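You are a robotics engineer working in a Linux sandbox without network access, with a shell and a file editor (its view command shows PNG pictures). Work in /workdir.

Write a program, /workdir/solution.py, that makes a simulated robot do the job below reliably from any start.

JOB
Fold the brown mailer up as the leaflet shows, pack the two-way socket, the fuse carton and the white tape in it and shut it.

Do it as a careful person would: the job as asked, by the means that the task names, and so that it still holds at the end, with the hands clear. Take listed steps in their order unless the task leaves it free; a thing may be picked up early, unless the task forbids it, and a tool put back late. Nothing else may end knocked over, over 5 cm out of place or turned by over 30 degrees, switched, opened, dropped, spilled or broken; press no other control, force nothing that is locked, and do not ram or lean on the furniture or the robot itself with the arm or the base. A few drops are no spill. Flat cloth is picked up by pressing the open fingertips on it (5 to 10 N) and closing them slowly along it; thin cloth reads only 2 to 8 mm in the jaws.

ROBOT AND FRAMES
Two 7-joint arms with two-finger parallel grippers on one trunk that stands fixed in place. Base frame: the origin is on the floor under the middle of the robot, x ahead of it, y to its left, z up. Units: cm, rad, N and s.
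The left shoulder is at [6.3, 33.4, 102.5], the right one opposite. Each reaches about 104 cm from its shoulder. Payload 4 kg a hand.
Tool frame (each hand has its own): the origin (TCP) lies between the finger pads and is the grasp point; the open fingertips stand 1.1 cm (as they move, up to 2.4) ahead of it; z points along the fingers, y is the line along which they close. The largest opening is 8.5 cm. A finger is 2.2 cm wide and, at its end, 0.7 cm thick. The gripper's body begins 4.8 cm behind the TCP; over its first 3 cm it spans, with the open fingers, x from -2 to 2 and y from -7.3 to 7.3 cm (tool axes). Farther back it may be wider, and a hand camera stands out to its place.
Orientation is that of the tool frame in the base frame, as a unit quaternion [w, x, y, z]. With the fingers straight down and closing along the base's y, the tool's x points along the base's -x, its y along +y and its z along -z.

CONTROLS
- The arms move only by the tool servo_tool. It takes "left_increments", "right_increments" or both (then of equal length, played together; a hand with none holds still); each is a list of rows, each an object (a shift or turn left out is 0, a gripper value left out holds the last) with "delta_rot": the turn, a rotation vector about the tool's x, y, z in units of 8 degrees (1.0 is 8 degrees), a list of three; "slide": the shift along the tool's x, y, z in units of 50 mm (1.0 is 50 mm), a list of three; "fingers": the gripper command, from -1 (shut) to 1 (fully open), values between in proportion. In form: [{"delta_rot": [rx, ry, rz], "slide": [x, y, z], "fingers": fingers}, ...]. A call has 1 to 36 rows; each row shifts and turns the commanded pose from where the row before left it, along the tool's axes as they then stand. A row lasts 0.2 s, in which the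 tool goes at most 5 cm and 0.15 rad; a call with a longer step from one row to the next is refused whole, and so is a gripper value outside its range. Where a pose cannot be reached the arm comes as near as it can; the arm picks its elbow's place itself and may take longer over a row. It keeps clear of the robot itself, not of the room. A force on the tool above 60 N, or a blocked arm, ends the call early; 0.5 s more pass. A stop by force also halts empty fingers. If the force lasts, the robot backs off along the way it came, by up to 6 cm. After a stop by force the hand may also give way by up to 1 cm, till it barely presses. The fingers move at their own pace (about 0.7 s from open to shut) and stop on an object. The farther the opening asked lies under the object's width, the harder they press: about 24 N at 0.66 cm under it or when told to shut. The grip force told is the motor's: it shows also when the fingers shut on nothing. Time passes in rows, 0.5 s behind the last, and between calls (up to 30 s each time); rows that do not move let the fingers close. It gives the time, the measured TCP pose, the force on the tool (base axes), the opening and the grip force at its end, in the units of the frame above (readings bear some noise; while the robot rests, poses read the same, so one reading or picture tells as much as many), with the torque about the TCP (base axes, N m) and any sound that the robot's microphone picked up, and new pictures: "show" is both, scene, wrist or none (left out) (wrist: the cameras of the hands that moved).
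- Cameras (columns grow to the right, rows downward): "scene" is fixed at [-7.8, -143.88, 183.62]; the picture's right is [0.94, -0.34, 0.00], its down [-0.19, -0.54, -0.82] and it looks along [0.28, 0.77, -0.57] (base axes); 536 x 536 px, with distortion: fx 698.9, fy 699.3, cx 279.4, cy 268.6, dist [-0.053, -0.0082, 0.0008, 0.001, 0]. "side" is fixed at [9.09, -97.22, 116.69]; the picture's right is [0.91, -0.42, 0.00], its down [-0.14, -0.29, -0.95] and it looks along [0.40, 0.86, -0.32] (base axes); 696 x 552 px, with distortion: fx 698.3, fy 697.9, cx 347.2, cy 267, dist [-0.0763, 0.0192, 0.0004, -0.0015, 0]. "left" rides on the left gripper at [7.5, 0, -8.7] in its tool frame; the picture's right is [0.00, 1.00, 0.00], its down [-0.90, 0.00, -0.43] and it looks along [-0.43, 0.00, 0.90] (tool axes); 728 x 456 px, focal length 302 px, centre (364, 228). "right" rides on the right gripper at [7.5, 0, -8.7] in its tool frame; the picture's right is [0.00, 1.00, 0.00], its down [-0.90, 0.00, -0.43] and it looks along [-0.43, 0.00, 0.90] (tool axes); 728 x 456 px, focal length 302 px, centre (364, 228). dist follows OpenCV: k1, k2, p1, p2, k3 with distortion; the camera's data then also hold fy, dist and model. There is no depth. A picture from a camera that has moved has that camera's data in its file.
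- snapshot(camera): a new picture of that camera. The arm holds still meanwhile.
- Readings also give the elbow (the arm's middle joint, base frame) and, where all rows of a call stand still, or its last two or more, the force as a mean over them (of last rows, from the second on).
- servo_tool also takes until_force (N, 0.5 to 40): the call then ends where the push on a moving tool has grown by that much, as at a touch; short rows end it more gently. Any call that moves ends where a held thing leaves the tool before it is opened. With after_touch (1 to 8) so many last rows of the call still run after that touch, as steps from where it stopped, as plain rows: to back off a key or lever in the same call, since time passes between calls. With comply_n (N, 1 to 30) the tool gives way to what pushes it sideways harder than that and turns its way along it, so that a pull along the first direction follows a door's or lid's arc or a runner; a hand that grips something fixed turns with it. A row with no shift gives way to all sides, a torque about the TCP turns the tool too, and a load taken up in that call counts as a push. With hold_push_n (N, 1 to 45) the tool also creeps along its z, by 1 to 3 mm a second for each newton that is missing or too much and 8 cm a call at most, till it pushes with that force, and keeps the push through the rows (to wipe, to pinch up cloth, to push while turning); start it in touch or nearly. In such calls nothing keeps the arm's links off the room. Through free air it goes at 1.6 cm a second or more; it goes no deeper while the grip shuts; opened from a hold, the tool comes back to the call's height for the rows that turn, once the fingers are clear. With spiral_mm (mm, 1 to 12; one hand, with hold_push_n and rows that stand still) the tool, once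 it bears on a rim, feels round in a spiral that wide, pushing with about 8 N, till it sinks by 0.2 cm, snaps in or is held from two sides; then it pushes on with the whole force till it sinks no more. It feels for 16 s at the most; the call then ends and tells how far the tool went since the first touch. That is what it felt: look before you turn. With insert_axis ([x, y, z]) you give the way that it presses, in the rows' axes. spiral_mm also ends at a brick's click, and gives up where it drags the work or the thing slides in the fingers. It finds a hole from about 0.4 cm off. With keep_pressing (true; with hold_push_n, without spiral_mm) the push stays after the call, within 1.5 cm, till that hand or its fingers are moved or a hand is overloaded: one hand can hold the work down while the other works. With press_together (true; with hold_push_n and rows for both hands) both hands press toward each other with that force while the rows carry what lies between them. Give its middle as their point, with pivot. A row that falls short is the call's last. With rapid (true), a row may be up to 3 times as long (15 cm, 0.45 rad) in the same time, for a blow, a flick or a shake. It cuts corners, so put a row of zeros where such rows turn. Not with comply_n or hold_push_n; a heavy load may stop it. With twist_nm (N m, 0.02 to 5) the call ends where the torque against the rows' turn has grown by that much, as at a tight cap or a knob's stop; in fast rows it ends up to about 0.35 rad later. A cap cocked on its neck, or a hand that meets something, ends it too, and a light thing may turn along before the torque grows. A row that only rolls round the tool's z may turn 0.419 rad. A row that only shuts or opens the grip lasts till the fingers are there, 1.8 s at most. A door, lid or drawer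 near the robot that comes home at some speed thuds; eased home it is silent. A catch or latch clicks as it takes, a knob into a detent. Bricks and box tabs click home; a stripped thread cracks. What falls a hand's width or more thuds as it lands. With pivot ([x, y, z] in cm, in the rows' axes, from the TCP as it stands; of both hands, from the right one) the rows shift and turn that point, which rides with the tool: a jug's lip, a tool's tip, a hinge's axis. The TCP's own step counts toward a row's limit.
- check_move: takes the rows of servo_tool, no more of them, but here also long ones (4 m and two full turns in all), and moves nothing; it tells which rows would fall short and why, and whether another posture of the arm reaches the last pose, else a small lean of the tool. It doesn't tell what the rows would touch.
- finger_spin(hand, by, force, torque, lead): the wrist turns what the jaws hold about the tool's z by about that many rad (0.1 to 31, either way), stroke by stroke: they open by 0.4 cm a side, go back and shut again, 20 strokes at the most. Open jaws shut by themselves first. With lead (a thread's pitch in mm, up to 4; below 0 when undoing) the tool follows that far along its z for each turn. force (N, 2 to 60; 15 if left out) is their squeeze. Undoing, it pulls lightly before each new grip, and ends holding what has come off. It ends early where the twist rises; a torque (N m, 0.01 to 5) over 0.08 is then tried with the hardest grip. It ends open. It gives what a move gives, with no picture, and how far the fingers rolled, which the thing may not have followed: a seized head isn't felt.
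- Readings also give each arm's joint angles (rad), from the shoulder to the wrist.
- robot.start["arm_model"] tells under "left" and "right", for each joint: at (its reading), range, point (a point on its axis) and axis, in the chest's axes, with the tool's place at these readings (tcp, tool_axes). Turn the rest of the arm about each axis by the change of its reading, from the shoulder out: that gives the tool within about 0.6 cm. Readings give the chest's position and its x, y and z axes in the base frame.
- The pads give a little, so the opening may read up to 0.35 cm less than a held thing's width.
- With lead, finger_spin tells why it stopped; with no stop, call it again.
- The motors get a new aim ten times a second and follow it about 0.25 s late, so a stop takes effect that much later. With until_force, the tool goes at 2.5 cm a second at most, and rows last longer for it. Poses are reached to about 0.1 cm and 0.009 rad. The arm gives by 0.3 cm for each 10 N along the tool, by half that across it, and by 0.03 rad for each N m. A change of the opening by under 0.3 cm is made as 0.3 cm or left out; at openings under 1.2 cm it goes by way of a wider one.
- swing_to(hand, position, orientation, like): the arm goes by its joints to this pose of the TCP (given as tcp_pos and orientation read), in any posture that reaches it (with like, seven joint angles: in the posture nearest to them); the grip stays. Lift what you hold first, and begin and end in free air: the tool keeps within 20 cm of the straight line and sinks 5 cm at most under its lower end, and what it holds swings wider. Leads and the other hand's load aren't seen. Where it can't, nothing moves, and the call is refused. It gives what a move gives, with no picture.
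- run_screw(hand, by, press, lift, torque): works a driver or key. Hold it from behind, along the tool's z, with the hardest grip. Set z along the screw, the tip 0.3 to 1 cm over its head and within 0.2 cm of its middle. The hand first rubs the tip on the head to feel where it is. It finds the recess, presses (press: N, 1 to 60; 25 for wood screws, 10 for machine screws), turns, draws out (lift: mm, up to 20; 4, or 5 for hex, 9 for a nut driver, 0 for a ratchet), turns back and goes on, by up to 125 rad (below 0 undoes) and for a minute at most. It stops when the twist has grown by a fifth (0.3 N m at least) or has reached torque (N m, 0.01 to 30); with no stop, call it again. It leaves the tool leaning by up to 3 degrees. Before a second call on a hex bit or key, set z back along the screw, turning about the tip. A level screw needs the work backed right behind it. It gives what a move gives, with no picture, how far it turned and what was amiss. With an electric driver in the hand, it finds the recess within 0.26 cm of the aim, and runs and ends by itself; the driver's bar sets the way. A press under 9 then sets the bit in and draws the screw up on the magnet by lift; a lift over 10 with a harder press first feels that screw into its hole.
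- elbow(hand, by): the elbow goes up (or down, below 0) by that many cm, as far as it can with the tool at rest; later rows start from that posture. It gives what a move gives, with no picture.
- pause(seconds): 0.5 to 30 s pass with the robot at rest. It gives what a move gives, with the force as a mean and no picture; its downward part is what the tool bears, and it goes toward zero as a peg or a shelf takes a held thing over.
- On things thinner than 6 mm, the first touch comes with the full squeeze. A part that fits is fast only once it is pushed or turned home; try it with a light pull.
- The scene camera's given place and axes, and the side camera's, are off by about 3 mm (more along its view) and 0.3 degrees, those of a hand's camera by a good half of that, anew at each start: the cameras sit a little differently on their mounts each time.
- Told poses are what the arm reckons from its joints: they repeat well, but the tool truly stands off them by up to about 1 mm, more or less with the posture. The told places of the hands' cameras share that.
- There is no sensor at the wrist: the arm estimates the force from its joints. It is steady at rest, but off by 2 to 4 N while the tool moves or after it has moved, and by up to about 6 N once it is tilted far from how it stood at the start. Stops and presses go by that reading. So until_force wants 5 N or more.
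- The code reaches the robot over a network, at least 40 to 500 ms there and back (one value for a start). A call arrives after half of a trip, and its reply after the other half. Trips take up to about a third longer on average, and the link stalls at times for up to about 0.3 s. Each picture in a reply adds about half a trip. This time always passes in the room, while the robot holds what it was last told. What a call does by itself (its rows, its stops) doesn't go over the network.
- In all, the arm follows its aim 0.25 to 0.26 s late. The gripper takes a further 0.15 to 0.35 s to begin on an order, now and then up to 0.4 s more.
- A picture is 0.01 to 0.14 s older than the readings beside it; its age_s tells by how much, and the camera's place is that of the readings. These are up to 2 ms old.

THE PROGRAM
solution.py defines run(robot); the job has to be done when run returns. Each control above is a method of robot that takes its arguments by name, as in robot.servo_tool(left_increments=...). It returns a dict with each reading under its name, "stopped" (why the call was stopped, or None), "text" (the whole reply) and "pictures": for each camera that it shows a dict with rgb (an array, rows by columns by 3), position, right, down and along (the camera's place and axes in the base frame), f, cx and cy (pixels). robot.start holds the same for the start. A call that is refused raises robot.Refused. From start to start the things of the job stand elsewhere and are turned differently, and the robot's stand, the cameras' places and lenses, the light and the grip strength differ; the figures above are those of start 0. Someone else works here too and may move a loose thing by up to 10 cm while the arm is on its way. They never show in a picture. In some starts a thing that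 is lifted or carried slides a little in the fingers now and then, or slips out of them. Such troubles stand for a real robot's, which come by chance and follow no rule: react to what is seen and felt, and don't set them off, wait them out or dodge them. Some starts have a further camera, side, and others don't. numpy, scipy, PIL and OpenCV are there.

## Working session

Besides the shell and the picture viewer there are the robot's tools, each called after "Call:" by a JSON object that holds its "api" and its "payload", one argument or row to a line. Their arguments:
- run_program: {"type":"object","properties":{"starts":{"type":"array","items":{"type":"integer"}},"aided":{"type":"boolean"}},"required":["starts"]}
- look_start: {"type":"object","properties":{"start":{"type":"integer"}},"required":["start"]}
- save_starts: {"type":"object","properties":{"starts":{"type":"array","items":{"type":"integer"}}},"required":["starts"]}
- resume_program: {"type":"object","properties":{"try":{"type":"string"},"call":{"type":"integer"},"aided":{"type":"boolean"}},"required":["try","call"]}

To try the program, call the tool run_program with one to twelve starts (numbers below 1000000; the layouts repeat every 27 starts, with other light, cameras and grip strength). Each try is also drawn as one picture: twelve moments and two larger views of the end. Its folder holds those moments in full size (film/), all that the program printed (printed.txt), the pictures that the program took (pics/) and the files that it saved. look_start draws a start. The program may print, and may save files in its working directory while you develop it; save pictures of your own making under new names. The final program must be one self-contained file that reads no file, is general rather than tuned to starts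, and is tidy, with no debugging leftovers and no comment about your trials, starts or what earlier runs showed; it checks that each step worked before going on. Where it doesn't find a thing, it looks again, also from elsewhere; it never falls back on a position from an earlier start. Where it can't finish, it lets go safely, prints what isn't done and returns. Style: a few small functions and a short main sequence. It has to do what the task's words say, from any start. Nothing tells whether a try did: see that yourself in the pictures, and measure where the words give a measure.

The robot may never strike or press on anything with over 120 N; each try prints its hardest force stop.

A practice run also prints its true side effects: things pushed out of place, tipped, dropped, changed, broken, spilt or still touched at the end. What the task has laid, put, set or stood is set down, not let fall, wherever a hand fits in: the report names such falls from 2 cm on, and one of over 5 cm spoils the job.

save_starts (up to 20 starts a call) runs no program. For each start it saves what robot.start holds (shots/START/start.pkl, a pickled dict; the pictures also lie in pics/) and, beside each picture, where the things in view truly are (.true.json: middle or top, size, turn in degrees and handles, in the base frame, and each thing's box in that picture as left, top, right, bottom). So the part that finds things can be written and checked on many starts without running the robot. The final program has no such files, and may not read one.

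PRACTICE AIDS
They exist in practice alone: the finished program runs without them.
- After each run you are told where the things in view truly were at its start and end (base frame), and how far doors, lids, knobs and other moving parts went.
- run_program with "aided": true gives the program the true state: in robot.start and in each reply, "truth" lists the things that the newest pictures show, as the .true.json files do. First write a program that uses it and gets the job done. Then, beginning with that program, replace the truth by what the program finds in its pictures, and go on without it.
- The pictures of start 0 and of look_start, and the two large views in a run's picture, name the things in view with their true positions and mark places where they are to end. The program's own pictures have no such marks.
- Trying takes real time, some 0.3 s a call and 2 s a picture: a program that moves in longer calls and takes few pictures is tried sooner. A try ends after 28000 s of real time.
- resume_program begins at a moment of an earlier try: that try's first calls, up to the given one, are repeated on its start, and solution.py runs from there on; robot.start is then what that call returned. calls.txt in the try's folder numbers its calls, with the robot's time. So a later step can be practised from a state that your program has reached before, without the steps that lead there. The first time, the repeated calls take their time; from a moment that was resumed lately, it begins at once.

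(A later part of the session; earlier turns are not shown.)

View /tmp/e.png

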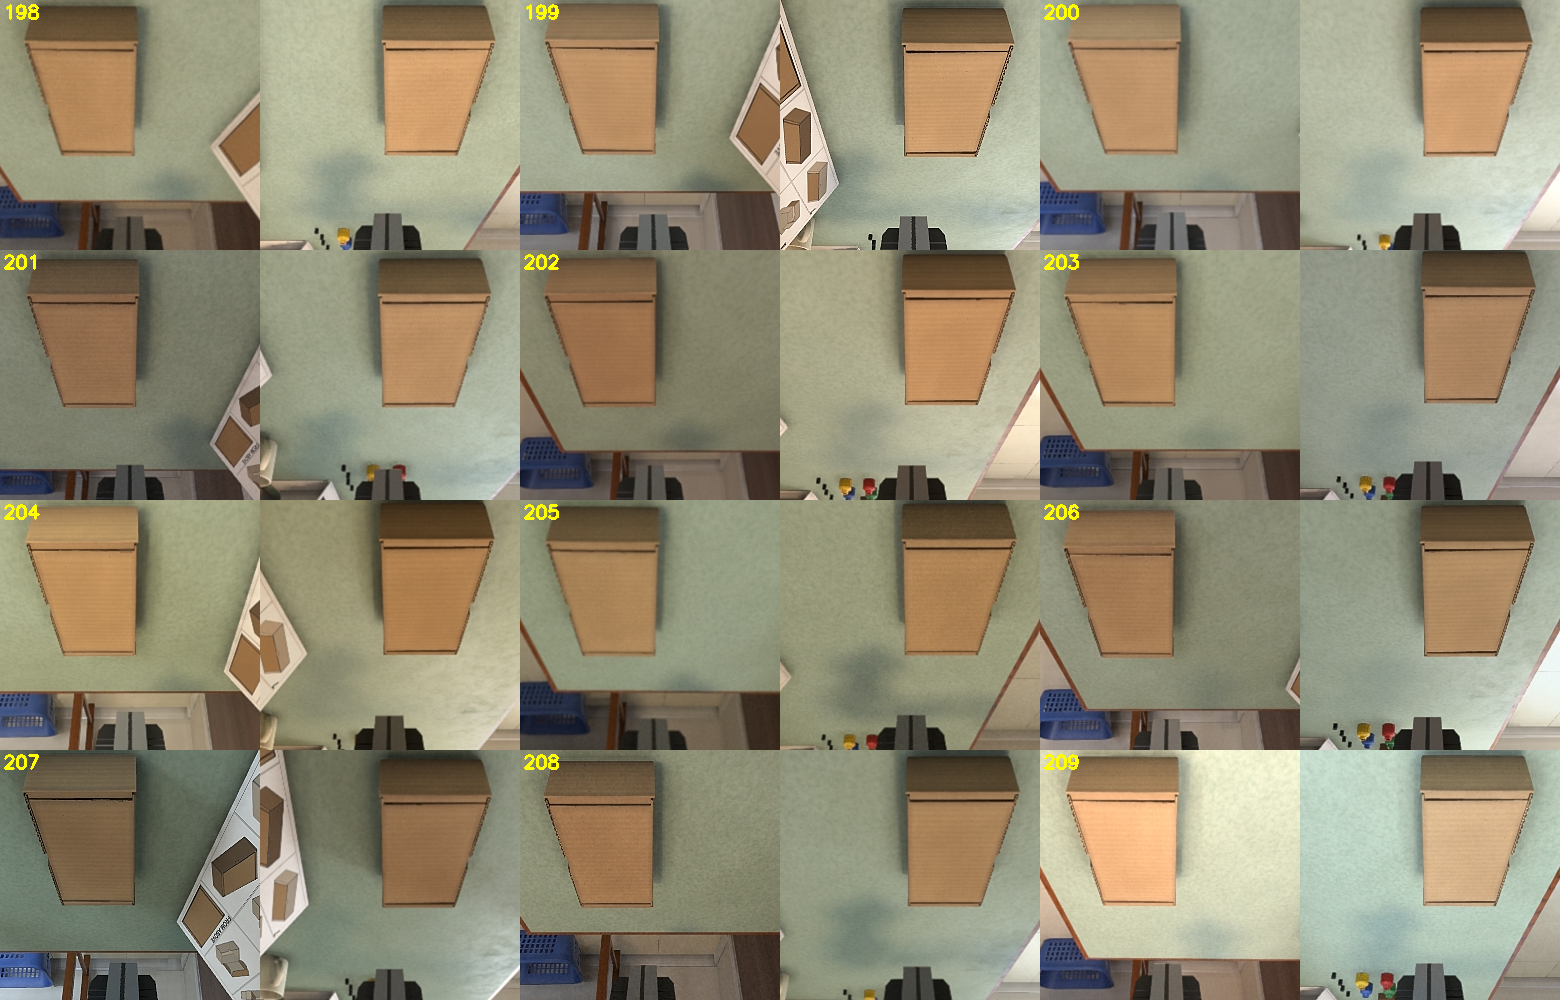

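Call:
{"api": "run_program", "payload": {
  "starts": [210,211,212,213,214,215,216,217,218,219,220,221]
}}

```text
start 210: the program ran to its end; ended at 1437 s after 550 calls; force stops 0; side effects: none; picture: runs/096_start210/film.png
truly, at the start (base frame, cm): brown mailer middle [50.9, 10.7, 72.2], turned 145.0 degrees; two-way socket middle [52.8, -27.1, 73.0], turned 77.0 degrees; brown mailer inside top [50.6, 10.4, 72.3], turned 145.0 degrees; fuse carton middle [73.3, -25.3, 72.9], turned -153.0 degrees; white tape middle [68.0, 29.2, 72.9], turned -15.0 degrees; brown mailer left lid wing middle [49.9, -9.9, 72.2], turned to -0.0 degrees (shut 90.0, open 0.0); brown mailer front wall middle [55.9, 17.9, 72.2], turned to -0.0 degrees (shut 90.0, open 0.0); brown mailer right front ear middle [46.0, 24.7, 72.2], turned to -0.0 degrees (shut 90.0, open 0.0); brown mailer right outer wall middle [40.2, 18.2, 72.2], turned to -0.0 degrees (shut 90.0, open 0.0); brown mailer tuck flap middle [36.1, -10.3, 72.1], turned to 0.0 degrees (shut 90.0, open 0.0); brown mailer right wall top middle [37.4, 20.2, 72.2], turned to -0.0 degrees (shut 90.0, open 0.0); brown mailer left back ear middle [55.7, -3.3, 72.2], turned to -0.0 degrees (shut 90.0, open 0.0); brown mailer lid middle [40.9, -3.6, 72.2], turned to 0.0 degrees (shut 90.0, open 0.0); brown mailer back wall middle [45.8, 3.5, 72.2], turned to -0.0 degrees (shut 90.0, open 0.0); brown mailer right inner wall middle [34.6, 22.2, 72.2], turned to -0.0 degrees (shut 90.0, open 0.0); brown mailer left front ear middle [65.7, 10.9, 72.2], turned to -0.0 degrees (shut 90.0, open 0.0)
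truly, at the end (base frame, cm): brown mailer middle [52.9, -0.1, 72.1], turned -90.0 degrees; two-way socket middle [53.4, -6.1, 73.3], turned 0.0 degrees; brown mailer inside top [53.3, -0.1, 72.3], turned -90.0 degrees; fuse carton middle [53.3, 5.6, 73.2], turned 1.0 degrees; white tape middle [53.6, -0.1, 73.2], turned 163.0 degrees
truly, parts that move: brown mailer left lid wing turns from 90 (shut) to 0 (open) degrees: -0 at the start, -20 to 155.6 on the way, 92.8 at the end; brown mailer front wall turns from 90 (shut) to 0 (open) degrees: -0 at the start, -0 to 151.4 on the way, 89.3 at the end; brown mailer right front ear turns from 90 (shut) to 0 (open) degrees: -0 at the start, -46.1 to 150.9 on the way, 89.5 at the end; brown mailer right outer wall turns from 90 (shut) to 0 (open) degrees: -0 at the start, -0 to 90.5 on the way, 89.6 at the end; brown mailer tuck flap turns from 90 (shut) to 0 (open) degrees: 0 at the start, -0.5 to 120.9 on the way, 89.2 at the end; brown mailer right wall top turns from 90 (shut) to 0 (open) degrees: -0 at the start, -0.6 to 94.2 on the way, 92.2 at the end; brown mailer left back ear turns from 90 (shut) to 0 (open) degrees: -0 at the start, -41.4 to 145.7 on the way, 89.5 at the end; brown mailer lid turns from 90 (shut) to 0 (open) degrees: 0 at the start, -25.9 to 90.5 on the way, 90.5 at the end
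The mailer is folded, packed and shut.

start 211: the program ran to its end; ended at 1517 s after 529 calls; force stops 0; side effects: none; picture: runs/096_start211/film.png
truly, at the start (base frame, cm): brown mailer middle [43.3, -8.1, 72.1], turned -112.0 degrees; two-way socket middle [60.6, -19.7, 73.3], turned 62.0 degrees; brown mailer inside top [43.7, -8.3, 72.3], turned -112.0 degrees; fuse carton middle [71.9, -31.6, 72.9], turned -5.0 degrees; white tape middle [61.6, 15.4, 72.9], turned 137.0 degrees; brown mailer left inner wall middle [50.8, 10.3, 72.1], turned to -0.0 degrees (shut 90.0, open 0.0); brown mailer left wall top middle [49.5, 7.1, 72.1], turned to -0.0 degrees (shut 90.0, open 0.0); brown mailer left outer wall middle [48.2, 3.9, 72.1], turned to -0.0 degrees (shut 90.0, open 0.0); brown mailer left front ear middle [39.8, 6.2, 72.2], turned to -0.0 degrees (shut 90.0, open 0.0); brown mailer left back ear middle [55.8, -0.3, 72.1], turned to 0.0 degrees (shut 90.0, open 0.0); brown mailer right back ear middle [46.8, -22.5, 72.1], turned to 0.0 degrees (shut 90.0, open 0.0); brown mailer right lid wing middle [55.3, -24.9, 72.1], turned to 0.0 degrees (shut 90.0, open 0.0); brown mailer right wall top middle [37.1, -23.4, 72.1], turned to 0.0 degrees (shut 90.0, open 0.0); brown mailer right inner wall middle [35.8, -26.6, 72.1], turned to 0.0 degrees (shut 90.0, open 0.0); brown mailer right outer wall middle [38.4, -20.2, 72.1], turned to 0.0 degrees (shut 90.0, open 0.0); brown mailer left lid wing middle [63.6, -4.5, 72.1], turned to 0.0 degrees (shut 90.0, open 0.0)
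truly, at the end (base frame, cm): brown mailer middle [52.9, -0.8, 72.1], turned -90.0 degrees; two-way socket middle [54.0, -6.7, 73.3], turned 0.0 degrees; brown mailer inside top [53.3, -0.8, 72.3], turned -90.0 degrees; fuse carton middle [53.8, 5.1, 73.2], turned -179.0 degrees; white tape middle [53.8, -0.7, 73.2], turned -36.0 degrees; red plug shell middle [64.8, 57.9, 74.2], turned -90.0 degrees
truly, parts that move: brown mailer left inner wall turns from 90 (shut) to 0 (open) degrees: -0 at the start, -0 to 140.6 on the way, 89.3 at the end; brown mailer left wall top turns from 90 (shut) to 0 (open) degrees: -0 at the start, -0 to 93.4 on the way, 90.1 at the end; brown mailer left outer wall turns from 90 (shut) to 0 (open) degrees: -0 at the start, -0 to 90.5 on the way, 89.6 at the end; brown mailer left front ear turns from 90 (shut) to 0 (open) degrees: -0 at the start, -41.6 to 150.3 on the way, 89.5 at the end; brown mailer left back ear turns from 90 (shut) to 0 (open) degrees: 0 at the start, -44.7 to 148.1 on the way, 89.5 at the end; brown mailer right back ear turns from 90 (shut) to 0 (open) degrees: 0 at the start, -44.7 to 141.9 on the way, 89.5 at the end; brown mailer right lid wing turns from 90 (shut) to 0 (open) degrees: 0 at the start, 0 to 157.5 on the way, 89.7 at the end; brown mailer right wall top turns from 90 (shut) to 0 (open) degrees: 0 at the start, -0.6 to 94.4 on the way, 92.2 at the end
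The mailer is folded, packed and shut.

start 212: the program ran to its end; ended at 1585 s after 536 calls; force stops 0; side effects: none; picture: runs/096_start212/film.png
truly, at the start (base frame, cm): brown mailer middle [45.9, 3.8, 72.2], turned -131.0 degrees; two-way socket middle [48.6, -26.1, 73.0], turned -8.0 degrees; brown mailer inside top [46.2, 3.5, 72.3], turned -131.0 degrees; fuse carton middle [59.1, -26.4, 72.9], turned 39.0 degrees; white tape middle [58.3, 29.2, 72.9], turned 149.0 degrees; brown mailer left front ear middle [47.3, 18.5, 72.2], turned to -0.0 degrees (shut 90.0, open 0.0); brown mailer left wall top middle [56.8, 16.1, 72.2], turned to -0.0 degrees (shut 90.0, open 0.0); brown mailer left outer wall middle [54.5, 13.5, 72.2], turned to 0.0 degrees (shut 90.0, open 0.0); brown mailer right lid wing middle [51.8, -16.1, 72.2], turned to -0.0 degrees (shut 90.0, open 0.0); brown mailer left inner wall middle [59.0, 18.7, 72.2], turned to -0.0 degrees (shut 90.0, open 0.0); brown mailer right back ear middle [44.5, -11.0, 72.2], turned to -0.0 degrees (shut 90.0, open 0.0); brown mailer front wall middle [39.3, 9.5, 72.2], turned to -0.0 degrees (shut 90.0, open 0.0); brown mailer left back ear middle [60.3, 7.1, 72.2], turned to -0.0 degrees (shut 90.0, open 0.0); brown mailer lid middle [59.0, -7.8, 72.2], turned to -0.0 degrees (shut 90.0, open 0.0); brown mailer tuck flap middle [65.2, -13.2, 72.1], turned to 0.0 degrees (shut 90.0, open 0.0); brown mailer right inner wall middle [32.8, -11.2, 72.2], turned to -0.0 degrees (shut 90.0, open 0.0)
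truly, at the end (base frame, cm): brown mailer middle [53.0, 0.0, 72.1], turned -90.0 degrees; two-way socket middle [53.1, -5.9, 73.3], turned 179.0 degrees; brown mailer inside top [53.4, 0.0, 72.3], turned -90.0 degrees; fuse carton middle [53.5, 5.5, 73.2], turned -179.0 degrees; white tape middle [53.5, 0.0, 73.2], turned -29.0 degrees; red plug shell middle [54.9, 62.9, 74.2], turned -90.0 degrees; yellow plug shell middle [62.1, 62.9, 74.2], turned -70.0 degrees; green plug shell middle [54.9, 70.1, 74.2], turned -50.0 degrees
truly, parts that move: brown mailer left front ear turns from 90 (shut) to 0 (open) degrees: -0 at the start, -44.4 to 149.3 on the way, 89.5 at the end; brown mailer left wall top turns from 90 (shut) to 0 (open) degrees: -0 at the start, -0 to 89.9 on the way, 86.7 at the end; brown mailer left outer wall turns from 90 (shut) to 0 (open) degrees: 0 at the start, 0 to 90.5 on the way, 89.6 at the end; brown mailer right lid wing turns from 90 (shut) to 0 (open) degrees: -0 at the start, -0 to 159.4 on the way, 92.8 at the end; brown mailer left inner wall turns from 90 (shut) to 0 (open) degrees: -0 at the start, -0 to 139.7 on the way, 92.6 at the end; brown mailer right back ear turns from 90 (shut) to 0 (open) degrees: -0 at the start, -49.6 to 147.3 on the way, 89.5 at the end; brown mailer front wall turns from 90 (shut) to 0 (open) degrees: -0 at the start, -0 to 151 on the way, 89.2 at the end; brown mailer left back ear turns from 90 (shut) to 0 (open) degrees: -0 at the start, -49.6 to 143.4 on the way, 89.5 at the end
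The mailer is folded, packed and shut.

start 213: the program ran to its end; ended at 1514 s after 610 calls; force stops 0; side effects: none; picture: runs/096_start213/film.png
truly, at the start (base frame, cm): brown mailer middle [52.9, -4.5, 72.2], turned -47.0 degrees; two-way socket middle [69.8, -31.8, 73.0], turned 53.0 degrees; brown mailer inside top [53.2, -4.3, 72.3], turned -47.0 degrees; fuse carton middle [49.4, -30.5, 72.9], turned 111.0 degrees; white tape middle [56.7, 24.9, 72.9], turned -97.0 degrees; brown mailer right front ear middle [54.9, -19.2, 72.2], turned to -0.0 degrees (shut 90.0, open 0.0); brown mailer left inner wall middle [39.2, 9.9, 72.2], turned to -0.0 degrees (shut 90.0, open 0.0); brown mailer left wall top middle [41.6, 7.4, 72.2], turned to -0.0 degrees (shut 90.0, open 0.0); brown mailer left back ear middle [51.0, 10.1, 72.2], turned to -0.0 degrees (shut 90.0, open 0.0); brown mailer front wall middle [46.6, -10.6, 72.2], turned to -0.0 degrees (shut 90.0, open 0.0); brown mailer left outer wall middle [44.0, 4.9, 72.2], turned to 0.0 degrees (shut 90.0, open 0.0); brown mailer right outer wall middle [61.9, -14.0, 72.2], turned to 0.0 degrees (shut 90.0, open 0.0); brown mailer right wall top middle [64.3, -16.5, 72.2], turned to -0.0 degrees (shut 90.0, open 0.0); brown mailer left lid wing middle [58.0, 15.5, 72.2], turned to -0.0 degrees (shut 90.0, open 0.0); brown mailer right inner wall middle [66.7, -19.0, 72.2], turned to -0.0 degrees (shut 90.0, open 0.0); brown mailer left front ear middle [38.4, -1.8, 72.2], turned to -0.0 degrees (shut 90.0, open 0.0)
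truly, at the end (base frame, cm): brown mailer middle [53.0, -0.5, 72.1], turned -90.0 degrees; two-way socket middle [53.4, -6.6, 73.3], turned 180.0 degrees; brown mailer inside top [53.4, -0.5, 72.3], turned -90.0 degrees; fuse carton middle [53.4, 5.2, 73.2], turned -179.0 degrees; white tape middle [53.4, -0.6, 73.2], turned 82.0 degrees; red plug shell middle [64.8, 57.9, 74.2], turned -90.0 degrees
truly, parts that move: brown mailer right front ear turns from 90 (shut) to 0 (open) degrees: -0 at the start, -44.1 to 148.5 on the way, 89.5 at the end; brown mailer left inner wall turns from 90 (shut) to 0 (open) degrees: -0 at the start, -0 to 140.3 on the way, 91.3 at the end; brown mailer left wall top turns from 90 (shut) to 0 (open) degrees: -0 at the start, -0.4 to 91.4 on the way, 88 at the end; brown mailer left back ear turns from 90 (shut) to 0 (open) degrees: -0 at the start, -41 to 146 on the way, 89.5 at the end; brown mailer front wall turns from 90 (shut) to 0 (open) degrees: -0 at the start, -0 to 150.9 on the way, 89.2 at the end; brown mailer left outer wall turns from 90 (shut) to 0 (open) degrees: 0 at the start, 0 to 90.5 on the way, 89.6 at the end; brown mailer right outer wall turns from 90 (shut) to 0 (open) degrees: 0 at the start, 0 to 90.5 on the way, 89.6 at the end; brown mailer right wall top turns from 90 (shut) to 0 (open) degrees: -0 at the start, -0.6 to 94 on the way, 91.8 at the end
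Trouble: an item slipped out of the fingers
Trouble: an item slipped out of the fingers
The mailer is folded, packed and shut.

start 214: the program ran to its end; ended at 1511 s after 607 calls; force stops 0; side effects: none; picture: runs/096_start214/film.png
truly, at the start (base frame, cm): brown mailer middle [37.2, 3.7, 72.1], turned -62.0 degrees; two-way socket middle [65.1, -32.5, 73.0], turned 41.0 degrees; brown mailer inside top [37.6, 3.9, 72.3], turned -62.0 degrees; fuse carton middle [62.4, -18.4, 72.9], turned 82.0 degrees; white tape middle [58.3, 31.0, 72.9], turned 99.0 degrees; brown mailer left lid wing middle [47.5, 21.7, 72.1], turned to 0.0 degrees (shut 90.0, open 0.0); brown mailer lid middle [52.6, 11.9, 72.1], turned to -0.0 degrees (shut 90.0, open 0.0); brown mailer tuck flap middle [59.9, 15.8, 72.1], turned to -0.0 degrees (shut 90.0, open 0.0); brown mailer left back ear middle [39.2, 18.4, 72.1], turned to 0.0 degrees (shut 90.0, open 0.0); brown mailer back wall middle [45.0, 7.9, 72.1], turned to -0.0 degrees (shut 90.0, open 0.0); brown mailer right inner wall middle [46.6, -13.8, 72.1], turned to 0.0 degrees (shut 90.0, open 0.0); brown mailer right lid wing middle [57.8, 2.2, 72.1], turned to 0.0 degrees (shut 90.0, open 0.0); brown mailer right wall top middle [45.0, -10.8, 72.1], turned to 0.0 degrees (shut 90.0, open 0.0); brown mailer left outer wall middle [31.1, 15.2, 72.1], turned to -0.0 degrees (shut 90.0, open 0.0); brown mailer left wall top middle [29.5, 18.3, 72.1], turned to 0.0 degrees (shut 90.0, open 0.0); brown mailer right back ear middle [50.5, -2.8, 72.1], turned to 0.0 degrees (shut 90.0, open 0.0)
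truly, at the end (base frame, cm): brown mailer middle [53.1, -0.1, 72.1], turned -90.0 degrees; two-way socket middle [53.3, -6.1, 73.3], turned 0.0 degrees; brown mailer inside top [53.5, -0.1, 72.3], turned -90.0 degrees; fuse carton middle [53.3, 5.7, 73.2], turned 1.0 degrees; white tape middle [53.4, -0.2, 73.2], turned -83.0 degrees; red plug shell middle [59.8, 57.9, 74.2], turned -90.0 degrees; green plug shell middle [59.8, 65.2, 74.2], turned -50.0 degrees; yellow plug shell middle [67.1, 57.9, 74.2], turned -70.0 degrees
truly, parts that move: brown mailer left lid wing turns from 90 (shut) to 0 (open) degrees: 0 at the start, -21.1 to 158.7 on the way, 94.7 at the end; brown mailer lid turns from 90 (shut) to 0 (open) degrees: -0 at the start, -31.7 to 89.5 on the way, 89.5 at the end; brown mailer tuck flap turns from 90 (shut) to 0 (open) degrees: -0 at the start, -0 to 118.4 on the way, 90.2 at the end; brown mailer left back ear turns from 90 (shut) to 0 (open) degrees: 0 at the start, -46.2 to 145.6 on the way, 89.5 at the end; brown mailer back wall turns from 90 (shut) to 0 (open) degrees: -0 at the start, -0 to 152.6 on the way, 91.1 at the end; brown mailer right inner wall turns from 90 (shut) to 0 (open) degrees: 0 at the start, 0 to 140.1 on the way, 88.4 at the end; brown mailer right lid wing turns from 90 (shut) to 0 (open) degrees: 0 at the start, 0 to 160.2 on the way, 91.4 at the end; brown mailer right wall top turns from 90 (shut) to 0 (open) degrees: 0 at the start, -0.6 to 93.2 on the way, 91 at the end
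Trouble: an item slipped out of the fingers
The mailer is folded, packed and shut.

start 215: the program ran to its end; ended at 1390 s after 528 calls; force stops 0; side effects: none; picture: runs/096_start215/film.png
truly, at the start (base frame, cm): brown mailer middle [38.5, -7.9, 72.1], turned -83.0 degrees; two-way socket middle [51.6, -28.4, 73.0], turned -84.0 degrees; brown mailer inside top [38.9, -7.8, 72.3], turned -83.0 degrees; fuse carton middle [59.6, -33.5, 72.9], turned 129.0 degrees; white tape middle [63.9, 10.7, 72.9], turned -151.0 degrees; brown mailer left back ear middle [45.8, 5.0, 72.1], turned to 0.0 degrees (shut 90.0, open 0.0); brown mailer left lid wing middle [54.6, 5.1, 72.1], turned to 0.0 degrees (shut 90.0, open 0.0); brown mailer left outer wall middle [37.0, 5.0, 72.1], turned to -0.0 degrees (shut 90.0, open 0.0); brown mailer back wall middle [47.3, -6.9, 72.1], turned to -0.0 degrees (shut 90.0, open 0.0); brown mailer left wall top middle [36.6, 8.5, 72.1], turned to 0.0 degrees (shut 90.0, open 0.0); brown mailer left inner wall middle [36.2, 11.9, 72.1], turned to 0.0 degrees (shut 90.0, open 0.0); brown mailer lid middle [55.9, -5.9, 72.1], turned to -0.0 degrees (shut 90.0, open 0.0); brown mailer left front ear middle [28.6, 3.0, 72.1], turned to -0.0 degrees (shut 90.0, open 0.0); brown mailer tuck flap middle [64.1, -4.9, 72.1], turned to -0.0 degrees (shut 90.0, open 0.0); brown mailer front wall middle [29.8, -8.9, 72.1], turned to 0.0 degrees (shut 90.0, open 0.0); brown mailer right inner wall middle [40.8, -27.7, 72.1], turned to 0.0 degrees (shut 90.0, open 0.0)
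truly, at the end (base frame, cm): brown mailer middle [53.0, -0.3, 72.1], turned -90.0 degrees; two-way socket middle [53.4, -6.1, 73.3], turned 180.0 degrees; brown mailer inside top [53.4, -0.3, 72.3], turned -90.0 degrees; fuse carton middle [53.5, 5.3, 73.2], turned -179.0 degrees; white tape middle [53.5, -0.2, 73.2], turned 35.0 degrees; red plug shell middle [59.9, 47.9, 74.2], turned -90.0 degrees; green plug shell middle [59.8, 55.2, 74.2], turned -50.0 degrees; yellow plug shell middle [67.1, 47.9, 74.2], turned -70.0 degrees; blue plug shell middle [67.1, 55.2, 74.2], turned -30.0 degrees
truly, parts that move: brown mailer left back ear turns from 90 (shut) to 0 (open) degrees: 0 at the start, -40.9 to 147.3 on the way, 89.5 at the end; brown mailer left lid wing turns from 90 (shut) to 0 (open) degrees: 0 at the start, -20.7 to 154.4 on the way, 92.1 at the end; brown mailer left outer wall turns from 90 (shut) to 0 (open) degrees: -0 at the start, -0 to 90.5 on the way, 89.6 at the end; brown mailer back wall turns from 90 (shut) to 0 (open) degrees: -0 at the start, -0 to 151.3 on the way, 91 at the end; brown mailer left wall top turns from 90 (shut) to 0 (open) degrees: 0 at the start, 0 to 93 on the way, 89.8 at the end; brown mailer left inner wall turns from 90 (shut) to 0 (open) degrees: 0 at the start, 0 to 139.1 on the way, 89.5 at the end; brown mailer lid turns from 90 (shut) to 0 (open) degrees: -0 at the start, -30 to 90.1 on the way, 90 at the end; brown mailer left front ear turns from 90 (shut) to 0 (open) degrees: -0 at the start, -44.5 to 149.7 on the way, 89.5 at the end
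The mailer is folded, packed and shut.

start 216: the program ran to its end; ended at 1404 s after 527 calls; force stops 0; side effects: none; picture: runs/096_start216/film.png
truly, at the start (base frame, cm): brown mailer middle [31.0, -16.2, 72.1], turned -93.0 degrees; two-way socket middle [53.8, -25.4, 73.3], turned -116.0 degrees; brown mailer inside top [31.4, -16.2, 72.3], turned -93.0 degrees; fuse carton middle [64.7, -31.6, 72.9], turned 77.0 degrees; white tape middle [44.8, 14.1, 72.9], turned -154.0 degrees; brown mailer left back ear middle [40.4, -4.7, 72.2], turned to 0.0 degrees (shut 90.0, open 0.0); brown mailer left lid wing middle [49.1, -6.2, 72.1], turned to 0.0 degrees (shut 90.0, open 0.0); brown mailer left inner wall middle [32.2, 3.7, 72.2], turned to -0.0 degrees (shut 90.0, open 0.0); brown mailer left wall top middle [32.0, 0.3, 72.2], turned to -0.0 degrees (shut 90.0, open 0.0); brown mailer left outer wall middle [31.8, -3.2, 72.2], turned to -0.0 degrees (shut 90.0, open 0.0); brown mailer right lid wing middle [47.9, -28.2, 72.1], turned to 0.0 degrees (shut 90.0, open 0.0); brown mailer right back ear middle [39.0, -28.6, 72.1], turned to 0.0 degrees (shut 90.0, open 0.0); brown mailer right inner wall middle [29.9, -36.1, 72.2], turned to -0.0 degrees (shut 90.0, open 0.0); brown mailer lid middle [48.5, -17.2, 72.1], turned to -0.0 degrees (shut 90.0, open 0.0); brown mailer back wall middle [39.8, -16.7, 72.1], turned to -0.0 degrees (shut 90.0, open 0.0); brown mailer right wall top middle [30.1, -32.6, 72.2], turned to -0.0 degrees (shut 90.0, open 0.0)
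truly, at the end (base frame, cm): brown mailer middle [53.0, -0.7, 72.1], turned -90.0 degrees; two-way socket middle [53.9, -6.5, 73.3], turned 0.0 degrees; brown mailer inside top [53.4, -0.7, 72.3], turned -90.0 degrees; fuse carton middle [53.8, 4.8, 73.2], turned 1.0 degrees; white tape middle [53.2, -0.6, 73.2], turned 34.0 degrees; red plug shell middle [54.8, 52.9, 74.2], turned -90.0 degrees; green plug shell middle [54.8, 60.2, 74.2], turned -50.0 degrees; yellow plug shell middle [62.1, 52.9, 74.2], turned -70.0 degrees; blue plug shell middle [62.1, 60.2, 74.2], turned -30.0 degrees
truly, parts that move: brown mailer left back ear turns from 90 (shut) to 0 (open) degrees: 0 at the start, -48.4 to 149.2 on the way, 89.5 at the end; brown mailer left lid wing turns from 90 (shut) to 0 (open) degrees: 0 at the start, -21 to 157.1 on the way, 93.7 at the end; brown mailer left inner wall turns from 90 (shut) to 0 (open) degrees: -0 at the start, -0 to 139.7 on the way, 88.4 at the end; brown mailer left wall top turns from 90 (shut) to 0 (open) degrees: -0 at the start, -0 to 94.1 on the way, 91 at the end; brown mailer left outer wall turns from 90 (shut) to 0 (open) degrees: -0 at the start, -0 to 90.5 on the way, 89.6 at the end; brown mailer right lid wing turns from 90 (shut) to 0 (open) degrees: 0 at the start, 0 to 159 on the way, 92 at the end; brown mailer right back ear turns from 90 (shut) to 0 (open) degrees: 0 at the start, -48.4 to 145.2 on the way, 89.5 at the end; brown mailer right inner wall turns from 90 (shut) to 0 (open) degrees: -0 at the start, -0 to 139.3 on the way, 87.5 at the end
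The mailer is folded, packed and shut.

start 217: the program ran to its end; ended at 1448 s after 528 calls; force stops 0; side effects: none; picture: runs/096_start217/film.png
truly, at the start (base frame, cm): brown mailer middle [47.3, 12.1, 72.2], turned -94.0 degrees; two-way socket middle [40.6, -16.3, 73.0], turned 0.0 degrees; brown mailer inside top [47.7, 12.0, 72.3], turned -94.0 degrees; fuse carton middle [57.7, -16.8, 72.9], turned 133.0 degrees; white tape middle [58.2, 37.5, 72.9], turned 35.0 degrees; brown mailer right inner wall middle [46.1, -7.8, 72.2], turned to -0.0 degrees (shut 90.0, open 0.0); brown mailer left outer wall middle [48.1, 25.0, 72.2], turned to 0.0 degrees (shut 90.0, open 0.0); brown mailer left wall top middle [48.3, 28.5, 72.2], turned to -0.0 degrees (shut 90.0, open 0.0); brown mailer right wall top middle [46.3, -4.4, 72.2], turned to -0.0 degrees (shut 90.0, open 0.0); brown mailer left inner wall middle [48.5, 31.9, 72.2], turned to -0.0 degrees (shut 90.0, open 0.0); brown mailer left front ear middle [39.4, 24.6, 72.2], turned to -0.0 degrees (shut 90.0, open 0.0); brown mailer left back ear middle [56.7, 23.5, 72.2], turned to -0.0 degrees (shut 90.0, open 0.0); brown mailer right back ear middle [55.2, -0.5, 72.2], turned to -0.0 degrees (shut 90.0, open 0.0); brown mailer right outer wall middle [46.5, -0.9, 72.2], turned to 0.0 degrees (shut 90.0, open 0.0); brown mailer right lid wing middle [64.1, 0.0, 72.2], turned to -0.0 degrees (shut 90.0, open 0.0); brown mailer front wall middle [38.5, 12.6, 72.2], turned to -0.0 degrees (shut 90.0, open 0.0)
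truly, at the end (base frame, cm): brown mailer middle [53.1, 0.0, 72.1], turned -90.0 degrees; two-way socket middle [54.2, -6.0, 73.3], turned 179.0 degrees; brown mailer inside top [53.5, 0.0, 72.3], turned -90.0 degrees; fuse carton middle [54.1, 5.7, 73.2], turned 1.0 degrees; white tape middle [54.0, 0.0, 73.2], turned -147.0 degrees
truly, parts that move: brown mailer right inner wall turns from 90 (shut) to 0 (open) degrees: -0 at the start, -0 to 138 on the way, 90.8 at the end; brown mailer left outer wall turns from 90 (shut) to 0 (open) degrees: 0 at the start, 0 to 90.5 on the way, 89.6 at the end; brown mailer left wall top turns from 90 (shut) to 0 (open) degrees: -0 at the start, -0 to 93.9 on the way, 90.7 at the end; brown mailer right wall top turns from 90 (shut) to 0 (open) degrees: -0 at the start, -0.6 to 90.6 on the way, 88.6 at the end; brown mailer left inner wall turns from 90 (shut) to 0 (open) degrees: -0 at the start, -0 to 135.5 on the way, 88.6 at the end; brown mailer left front ear turns from 90 (shut) to 0 (open) degrees: -0 at the start, -35.8 to 146.7 on the way, 89.5 at the end; brown mailer left back ear turns from 90 (shut) to 0 (open) degrees: -0 at the start, -39.2 to 146.4 on the way, 89.5 at the end; brown mailer right back ear turns from 90 (shut) to 0 (open) degrees: -0 at the start, -39.2 to 146.5 on the way, 89.5 at the end
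The mailer is folded, packed and shut.

start 218: the program ran to its end; ended at 1375 s after 507 calls; force stops 0; side effects: none; picture: runs/096_start218/film.png
truly, at the start (base frame, cm): brown mailer middle [42.0, -11.4, 72.1], turned -106.0 degrees; two-way socket middle [38.9, -41.6, 73.0], turned 117.0 degrees; brown mailer inside top [42.4, -11.6, 72.3], turned -106.0 degrees; fuse carton middle [53.1, -37.4, 72.9], turned -174.0 degrees; white tape middle [59.7, 2.7, 72.9], turned -115.0 degrees; brown mailer left front ear middle [37.0, 2.5, 72.1], turned to -0.0 degrees (shut 90.0, open 0.0); brown mailer left outer wall middle [45.6, 1.0, 72.1], turned to -0.0 degrees (shut 90.0, open 0.0); brown mailer front wall middle [33.6, -9.0, 72.1], turned to 0.0 degrees (shut 90.0, open 0.0); brown mailer left wall top middle [46.6, 4.4, 72.1], turned to 0.0 degrees (shut 90.0, open 0.0); brown mailer left inner wall middle [47.5, 7.7, 72.1], turned to 0.0 degrees (shut 90.0, open 0.0); brown mailer left back ear middle [53.7, -2.3, 72.1], turned to 0.0 degrees (shut 90.0, open 0.0); brown mailer back wall middle [50.5, -13.9, 72.1], turned to -0.0 degrees (shut 90.0, open 0.0); brown mailer right front ear middle [30.4, -20.6, 72.1], turned to -0.0 degrees (shut 90.0, open 0.0); brown mailer right outer wall middle [38.4, -23.9, 72.1], turned to -0.0 degrees (shut 90.0, open 0.0); brown mailer left lid wing middle [61.9, -5.7, 72.1], turned to 0.0 degrees (shut 90.0, open 0.0); brown mailer right inner wall middle [36.5, -30.6, 72.1], turned to 0.0 degrees (shut 90.0, open 0.0)
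truly, at the end (base frame, cm): brown mailer middle [53.1, -0.2, 72.1], turned -90.0 degrees; two-way socket middle [53.9, -6.1, 73.3], turned -1.0 degrees; brown mailer inside top [53.5, -0.2, 72.3], turned -90.0 degrees; fuse carton middle [53.8, 5.5, 73.2], turned 0.0 degrees; white tape middle [53.9, -0.3, 73.2], turned 72.0 degrees; red plug shell middle [59.9, 47.9, 74.2], turned -90.0 degrees; green plug shell middle [59.8, 55.2, 74.2], turned -50.0 degrees; yellow plug shell middle [67.1, 47.9, 74.2], turned -70.0 degrees; blue plug shell middle [67.1, 55.2, 74.2], turned -30.0 degrees
truly, parts that move: brown mailer left front ear turns from 90 (shut) to 0 (open) degrees: -0 at the start, -43.5 to 147.2 on the way, 89.5 at the end; brown mailer left outer wall turns from 90 (shut) to 0 (open) degrees: -0 at the start, -0 to 90.5 on the way, 89.6 at the end; brown mailer front wall turns from 90 (shut) to 0 (open) degrees: 0 at the start, 0 to 150.7 on the way, 89.3 at the end; brown mailer left wall top turns from 90 (shut) to 0 (open) degrees: 0 at the start, 0 to 93.8 on the way, 90.7 at the end; brown mailer left inner wall turns from 90 (shut) to 0 (open) degrees: 0 at the start, 0 to 140 on the way, 88.6 at the end; brown mailer left back ear turns from 90 (shut) to 0 (open) degrees: 0 at the start, -44.6 to 148 on the way, 89.5 at the end; brown mailer back wall turns from 90 (shut) to 0 (open) degrees: -0 at the start, -0 to 152.2 on the way, 91 at the end; brown mailer right front ear turns from 90 (shut) to 0 (open) degrees: -0 at the start, -43.5 to 149.8 on the way, 89.5 at the end
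The mailer is folded, packed and shut.

start 219: the program ran to its end; ended at 1773 s after 631 calls; force stops 0; side effects: none; picture: runs/096_start219/film.png
truly, at the start (base frame, cm): brown mailer middle [35.0, 2.4, 72.1], turned -129.0 degrees; two-way socket middle [58.2, -20.3, 73.0], turned 62.0 degrees; brown mailer inside top [35.3, 2.2, 72.3], turned -129.0 degrees; fuse carton middle [49.1, -17.7, 73.2], turned 134.0 degrees; white tape middle [54.9, 27.8, 72.9], turned -141.0 degrees; brown mailer left inner wall middle [47.5, 17.9, 72.2], turned to -0.0 degrees (shut 90.0, open 0.0); brown mailer right lid wing middle [41.6, -17.1, 72.1], turned to 0.0 degrees (shut 90.0, open 0.0); brown mailer left wall top middle [45.4, 15.3, 72.2], turned to -0.0 degrees (shut 90.0, open 0.0); brown mailer left outer wall middle [43.2, 12.5, 72.2], turned to -0.0 degrees (shut 90.0, open 0.0); brown mailer tuck flap middle [55.0, -13.8, 72.1], turned to 0.0 degrees (shut 90.0, open 0.0); brown mailer left front ear middle [35.8, 17.2, 72.2], turned to -0.0 degrees (shut 90.0, open 0.0); brown mailer left back ear middle [49.3, 6.3, 72.2], turned to 0.0 degrees (shut 90.0, open 0.0); brown mailer lid middle [48.5, -8.5, 72.1], turned to -0.0 degrees (shut 90.0, open 0.0); brown mailer right back ear middle [34.2, -12.3, 72.1], turned to 0.0 degrees (shut 90.0, open 0.0); brown mailer left lid wing middle [55.5, 0.0, 72.1], turned to 0.0 degrees (shut 90.0, open 0.0); brown mailer front wall middle [28.2, 8.0, 72.1], turned to 0.0 degrees (shut 90.0, open 0.0)
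truly, at the end (base frame, cm): brown mailer middle [52.7, 0.2, 72.1], turned -90.0 degrees; two-way socket middle [53.1, -5.8, 73.3], turned -1.0 degrees; brown mailer inside top [53.1, 0.2, 72.3], turned -90.0 degrees; fuse carton middle [53.4, 5.7, 73.2], turned -179.0 degrees; white tape middle [53.3, 0.1, 73.2], turned 42.0 degrees
truly, parts that move: brown mailer left inner wall turns from 90 (shut) to 0 (open) degrees: -0 at the start, -0.1 to 139.7 on the way, 88.9 at the end; brown mailer right lid wing turns from 90 (shut) to 0 (open) degrees: 0 at the start, 0 to 156.3 on the way, 93.1 at the end; brown mailer left wall top turns from 90 (shut) to 0 (open) degrees: -0 at the start, -0.1 to 94.3 on the way, 90.4 at the end; brown mailer left outer wall turns from 90 (shut) to 0 (open) degrees: -0 at the start, -0 to 90.6 on the way, 89.6 at the end; brown mailer tuck flap turns from 90 (shut) to 0 (open) degrees: 0 at the start, -0.6 to 122.5 on the way, 89.3 at the end; brown mailer left front ear turns from 90 (shut) to 0 (open) degrees: -0 at the start, -52.3 to 149.6 on the way, 89.5 at the end; brown mailer left back ear turns from 90 (shut) to 0 (open) degrees: 0 at the start, -47.5 to 145.2 on the way, 89.5 at the end; brown mailer lid turns from 90 (shut) to 0 (open) degrees: -0 at the start, -31.2 to 90.4 on the way, 90.3 at the end
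Trouble: an item slipped out of the fingers
Trouble: an item slipped out of the fingers
Trouble: a fold is not as it should be
Trouble: a fold is not as it should be
The mailer is folded, packed and shut.

start 220: the program ran to its end; ended at 1364 s after 508 calls; force stops 0; side effects: none; picture: runs/096_start220/film.png
truly, at the start (base frame, cm): brown mailer middle [53.9, -11.9, 72.1], turned -102.0 degrees; two-way socket middle [47.8, -39.9, 73.0], turned 170.0 degrees; brown mailer inside top [54.3, -12.0, 72.3], turned -102.0 degrees; fuse carton middle [62.6, -35.1, 72.9], turned -49.0 degrees; white tape middle [63.3, 23.0, 72.9], turned 0.0 degrees; brown mailer left front ear middle [48.0, 1.7, 72.1], turned to -0.0 degrees (shut 90.0, open 0.0); brown mailer right inner wall middle [49.7, -31.3, 72.1], turned to 0.0 degrees (shut 90.0, open 0.0); brown mailer left wall top middle [57.4, 4.2, 72.1], turned to 0.0 degrees (shut 90.0, open 0.0); brown mailer left outer wall middle [56.7, 0.8, 72.1], turned to -0.0 degrees (shut 90.0, open 0.0); brown mailer left inner wall middle [58.2, 7.6, 72.1], turned to 0.0 degrees (shut 90.0, open 0.0); brown mailer right wall top middle [50.4, -28.0, 72.1], turned to 0.0 degrees (shut 90.0, open 0.0); brown mailer right outer wall middle [51.1, -24.6, 72.1], turned to -0.0 degrees (shut 90.0, open 0.0); brown mailer front wall middle [45.3, -10.0, 72.1], turned to 0.0 degrees (shut 90.0, open 0.0); brown mailer right front ear middle [42.9, -21.8, 72.1], turned to -0.0 degrees (shut 90.0, open 0.0); brown mailer right back ear middle [59.8, -25.5, 72.1], turned to 0.0 degrees (shut 90.0, open 0.0); brown mailer left back ear middle [64.9, -2.0, 72.1], turned to 0.0 degrees (shut 90.0, open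 0.0)
truly, at the end (base frame, cm): brown mailer middle [53.0, -0.2, 72.1], turned -90.0 degrees; two-way socket middle [53.6, -6.3, 73.3], turned 0.0 degrees; brown mailer inside top [53.4, -0.2, 72.3], turned -90.0 degrees; fuse carton middle [53.5, 5.5, 73.2], turned -178.0 degrees; white tape middle [53.9, -0.3, 73.2], turned -176.0 degrees
truly, parts that move: brown mailer left front ear turns from 90 (shut) to 0 (open) degrees: -0 at the start, -48.9 to 147.7 on the way, 89.5 at the end; brown mailer right inner wall turns from 90 (shut) to 0 (open) degrees: 0 at the start, 0 to 140.4 on the way, 87.4 at the end; brown mailer left wall top turns from 90 (shut) to 0 (open) degrees: 0 at the start, 0 to 93.5 on the way, 90.4 at the end; brown mailer left outer wall turns from 90 (shut) to 0 (open) degrees: -0 at the start, -0 to 90.6 on the way, 89.6 at the end; brown mailer left inner wall turns from 90 (shut) to 0 (open) degrees: 0 at the start, 0 to 140.2 on the way, 89 at the end; brown mailer right wall top turns from 90 (shut) to 0 (open) degrees: 0 at the start, -0.6 to 94.1 on the way, 92 at the end; brown mailer right outer wall turns from 90 (shut) to 0 (open) degrees: -0 at the start, -0 to 90.5 on the way, 89.6 at the end; brown mailer front wall turns from 90 (shut) to 0 (open) degrees: 0 at the start, 0 to 152.1 on the way, 89.2 at the end
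The mailer is folded, packed and shut.

start 221: the program ran to its end; ended at 1823 s after 605 calls; force stops 0; side effects: none; picture: runs/096_start221/film.png
truly, at the start (base frame, cm): brown mailer middle [55.4, 5.7, 72.2], turned -87.0 degrees; two-way socket middle [54.5, -24.9, 73.0], turned -81.0 degrees; brown mailer inside top [55.8, 5.7, 72.3], turned -87.0 degrees; fuse carton middle [73.1, -14.2, 72.9], turned 124.0 degrees; white tape middle [65.0, 42.0, 72.9], turned 17.0 degrees; brown mailer left inner wall middle [54.3, 25.6, 72.2], turned to -0.0 degrees (shut 90.0, open 0.0); brown mailer left wall top middle [54.5, 22.2, 72.2], turned to -0.0 degrees (shut 90.0, open 0.0); brown mailer left outer wall middle [54.7, 18.7, 72.2], turned to 0.0 degrees (shut 90.0, open 0.0); brown mailer right inner wall middle [56.4, -14.2, 72.2], turned to -0.0 degrees (shut 90.0, open 0.0); brown mailer right wall top middle [56.2, -10.7, 72.2], turned to -0.0 degrees (shut 90.0, open 0.0); brown mailer left back ear middle [63.4, 18.1, 72.2], turned to -0.0 degrees (shut 90.0, open 0.0); brown mailer right outer wall middle [56.0, -7.3, 72.2], turned to 0.0 degrees (shut 90.0, open 0.0); brown mailer right front ear middle [47.3, -6.7, 72.2], turned to -0.0 degrees (shut 90.0, open 0.0); brown mailer left front ear middle [46.1, 17.2, 72.2], turned to -0.0 degrees (shut 90.0, open 0.0); brown mailer right back ear middle [64.6, -5.8, 72.2], turned to -0.0 degrees (shut 90.0, open 0.0); brown mailer left lid wing middle [72.2, 17.6, 72.2], turned to -0.0 degrees (shut 90.0, open 0.0)
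truly, at the end (base frame, cm): brown mailer middle [53.1, -0.2, 72.1], turned -90.0 degrees; two-way socket middle [53.6, -6.3, 73.3], turned 180.0 degrees; brown mailer inside top [53.5, -0.2, 72.3], turned -90.0 degrees; fuse carton middle [53.5, 5.5, 73.2], turned -178.0 degrees; white tape middle [53.5, -0.4, 73.2], turned -172.0 degrees
truly, parts that move: brown mailer left inner wall turns from 90 (shut) to 0 (open) degrees: -0 at the start, -0 to 109.6 on the way, 87.1 at the end; brown mailer left wall top turns from 90 (shut) to 0 (open) degrees: -0 at the start, -0 to 99.2 on the way, 92.3 at the end; brown mailer left outer wall turns from 90 (shut) to 0 (open) degrees: 0 at the start, 0 to 90.4 on the way, 89.6 at the end; brown mailer right inner wall turns from 90 (shut) to 0 (open) degrees: -0 at the start, -0 to 137.8 on the way, 87 at the end; brown mailer right wall top turns from 90 (shut) to 0 (open) degrees: -0 at the start, -0.6 to 94.9 on the way, 92.3 at the end; brown mailer left back ear turns from 90 (shut) to 0 (open) degrees: -0 at the start, -43.2 to 145.2 on the way, 89.5 at the end; brown mailer right outer wall turns from 90 (shut) to 0 (open) degrees: 0 at the start, 0 to 90.5 on the way, 89.6 at the end; brown mailer right front ear turns from 90 (shut) to 0 (open) degrees: -0 at the start, -49.5 to 150.6 on the way, 89.5 at the end
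Trouble: a fold is not as it should be
Trouble: an item slipped out of the fingers
The mailer is folded, packed and shut.
```

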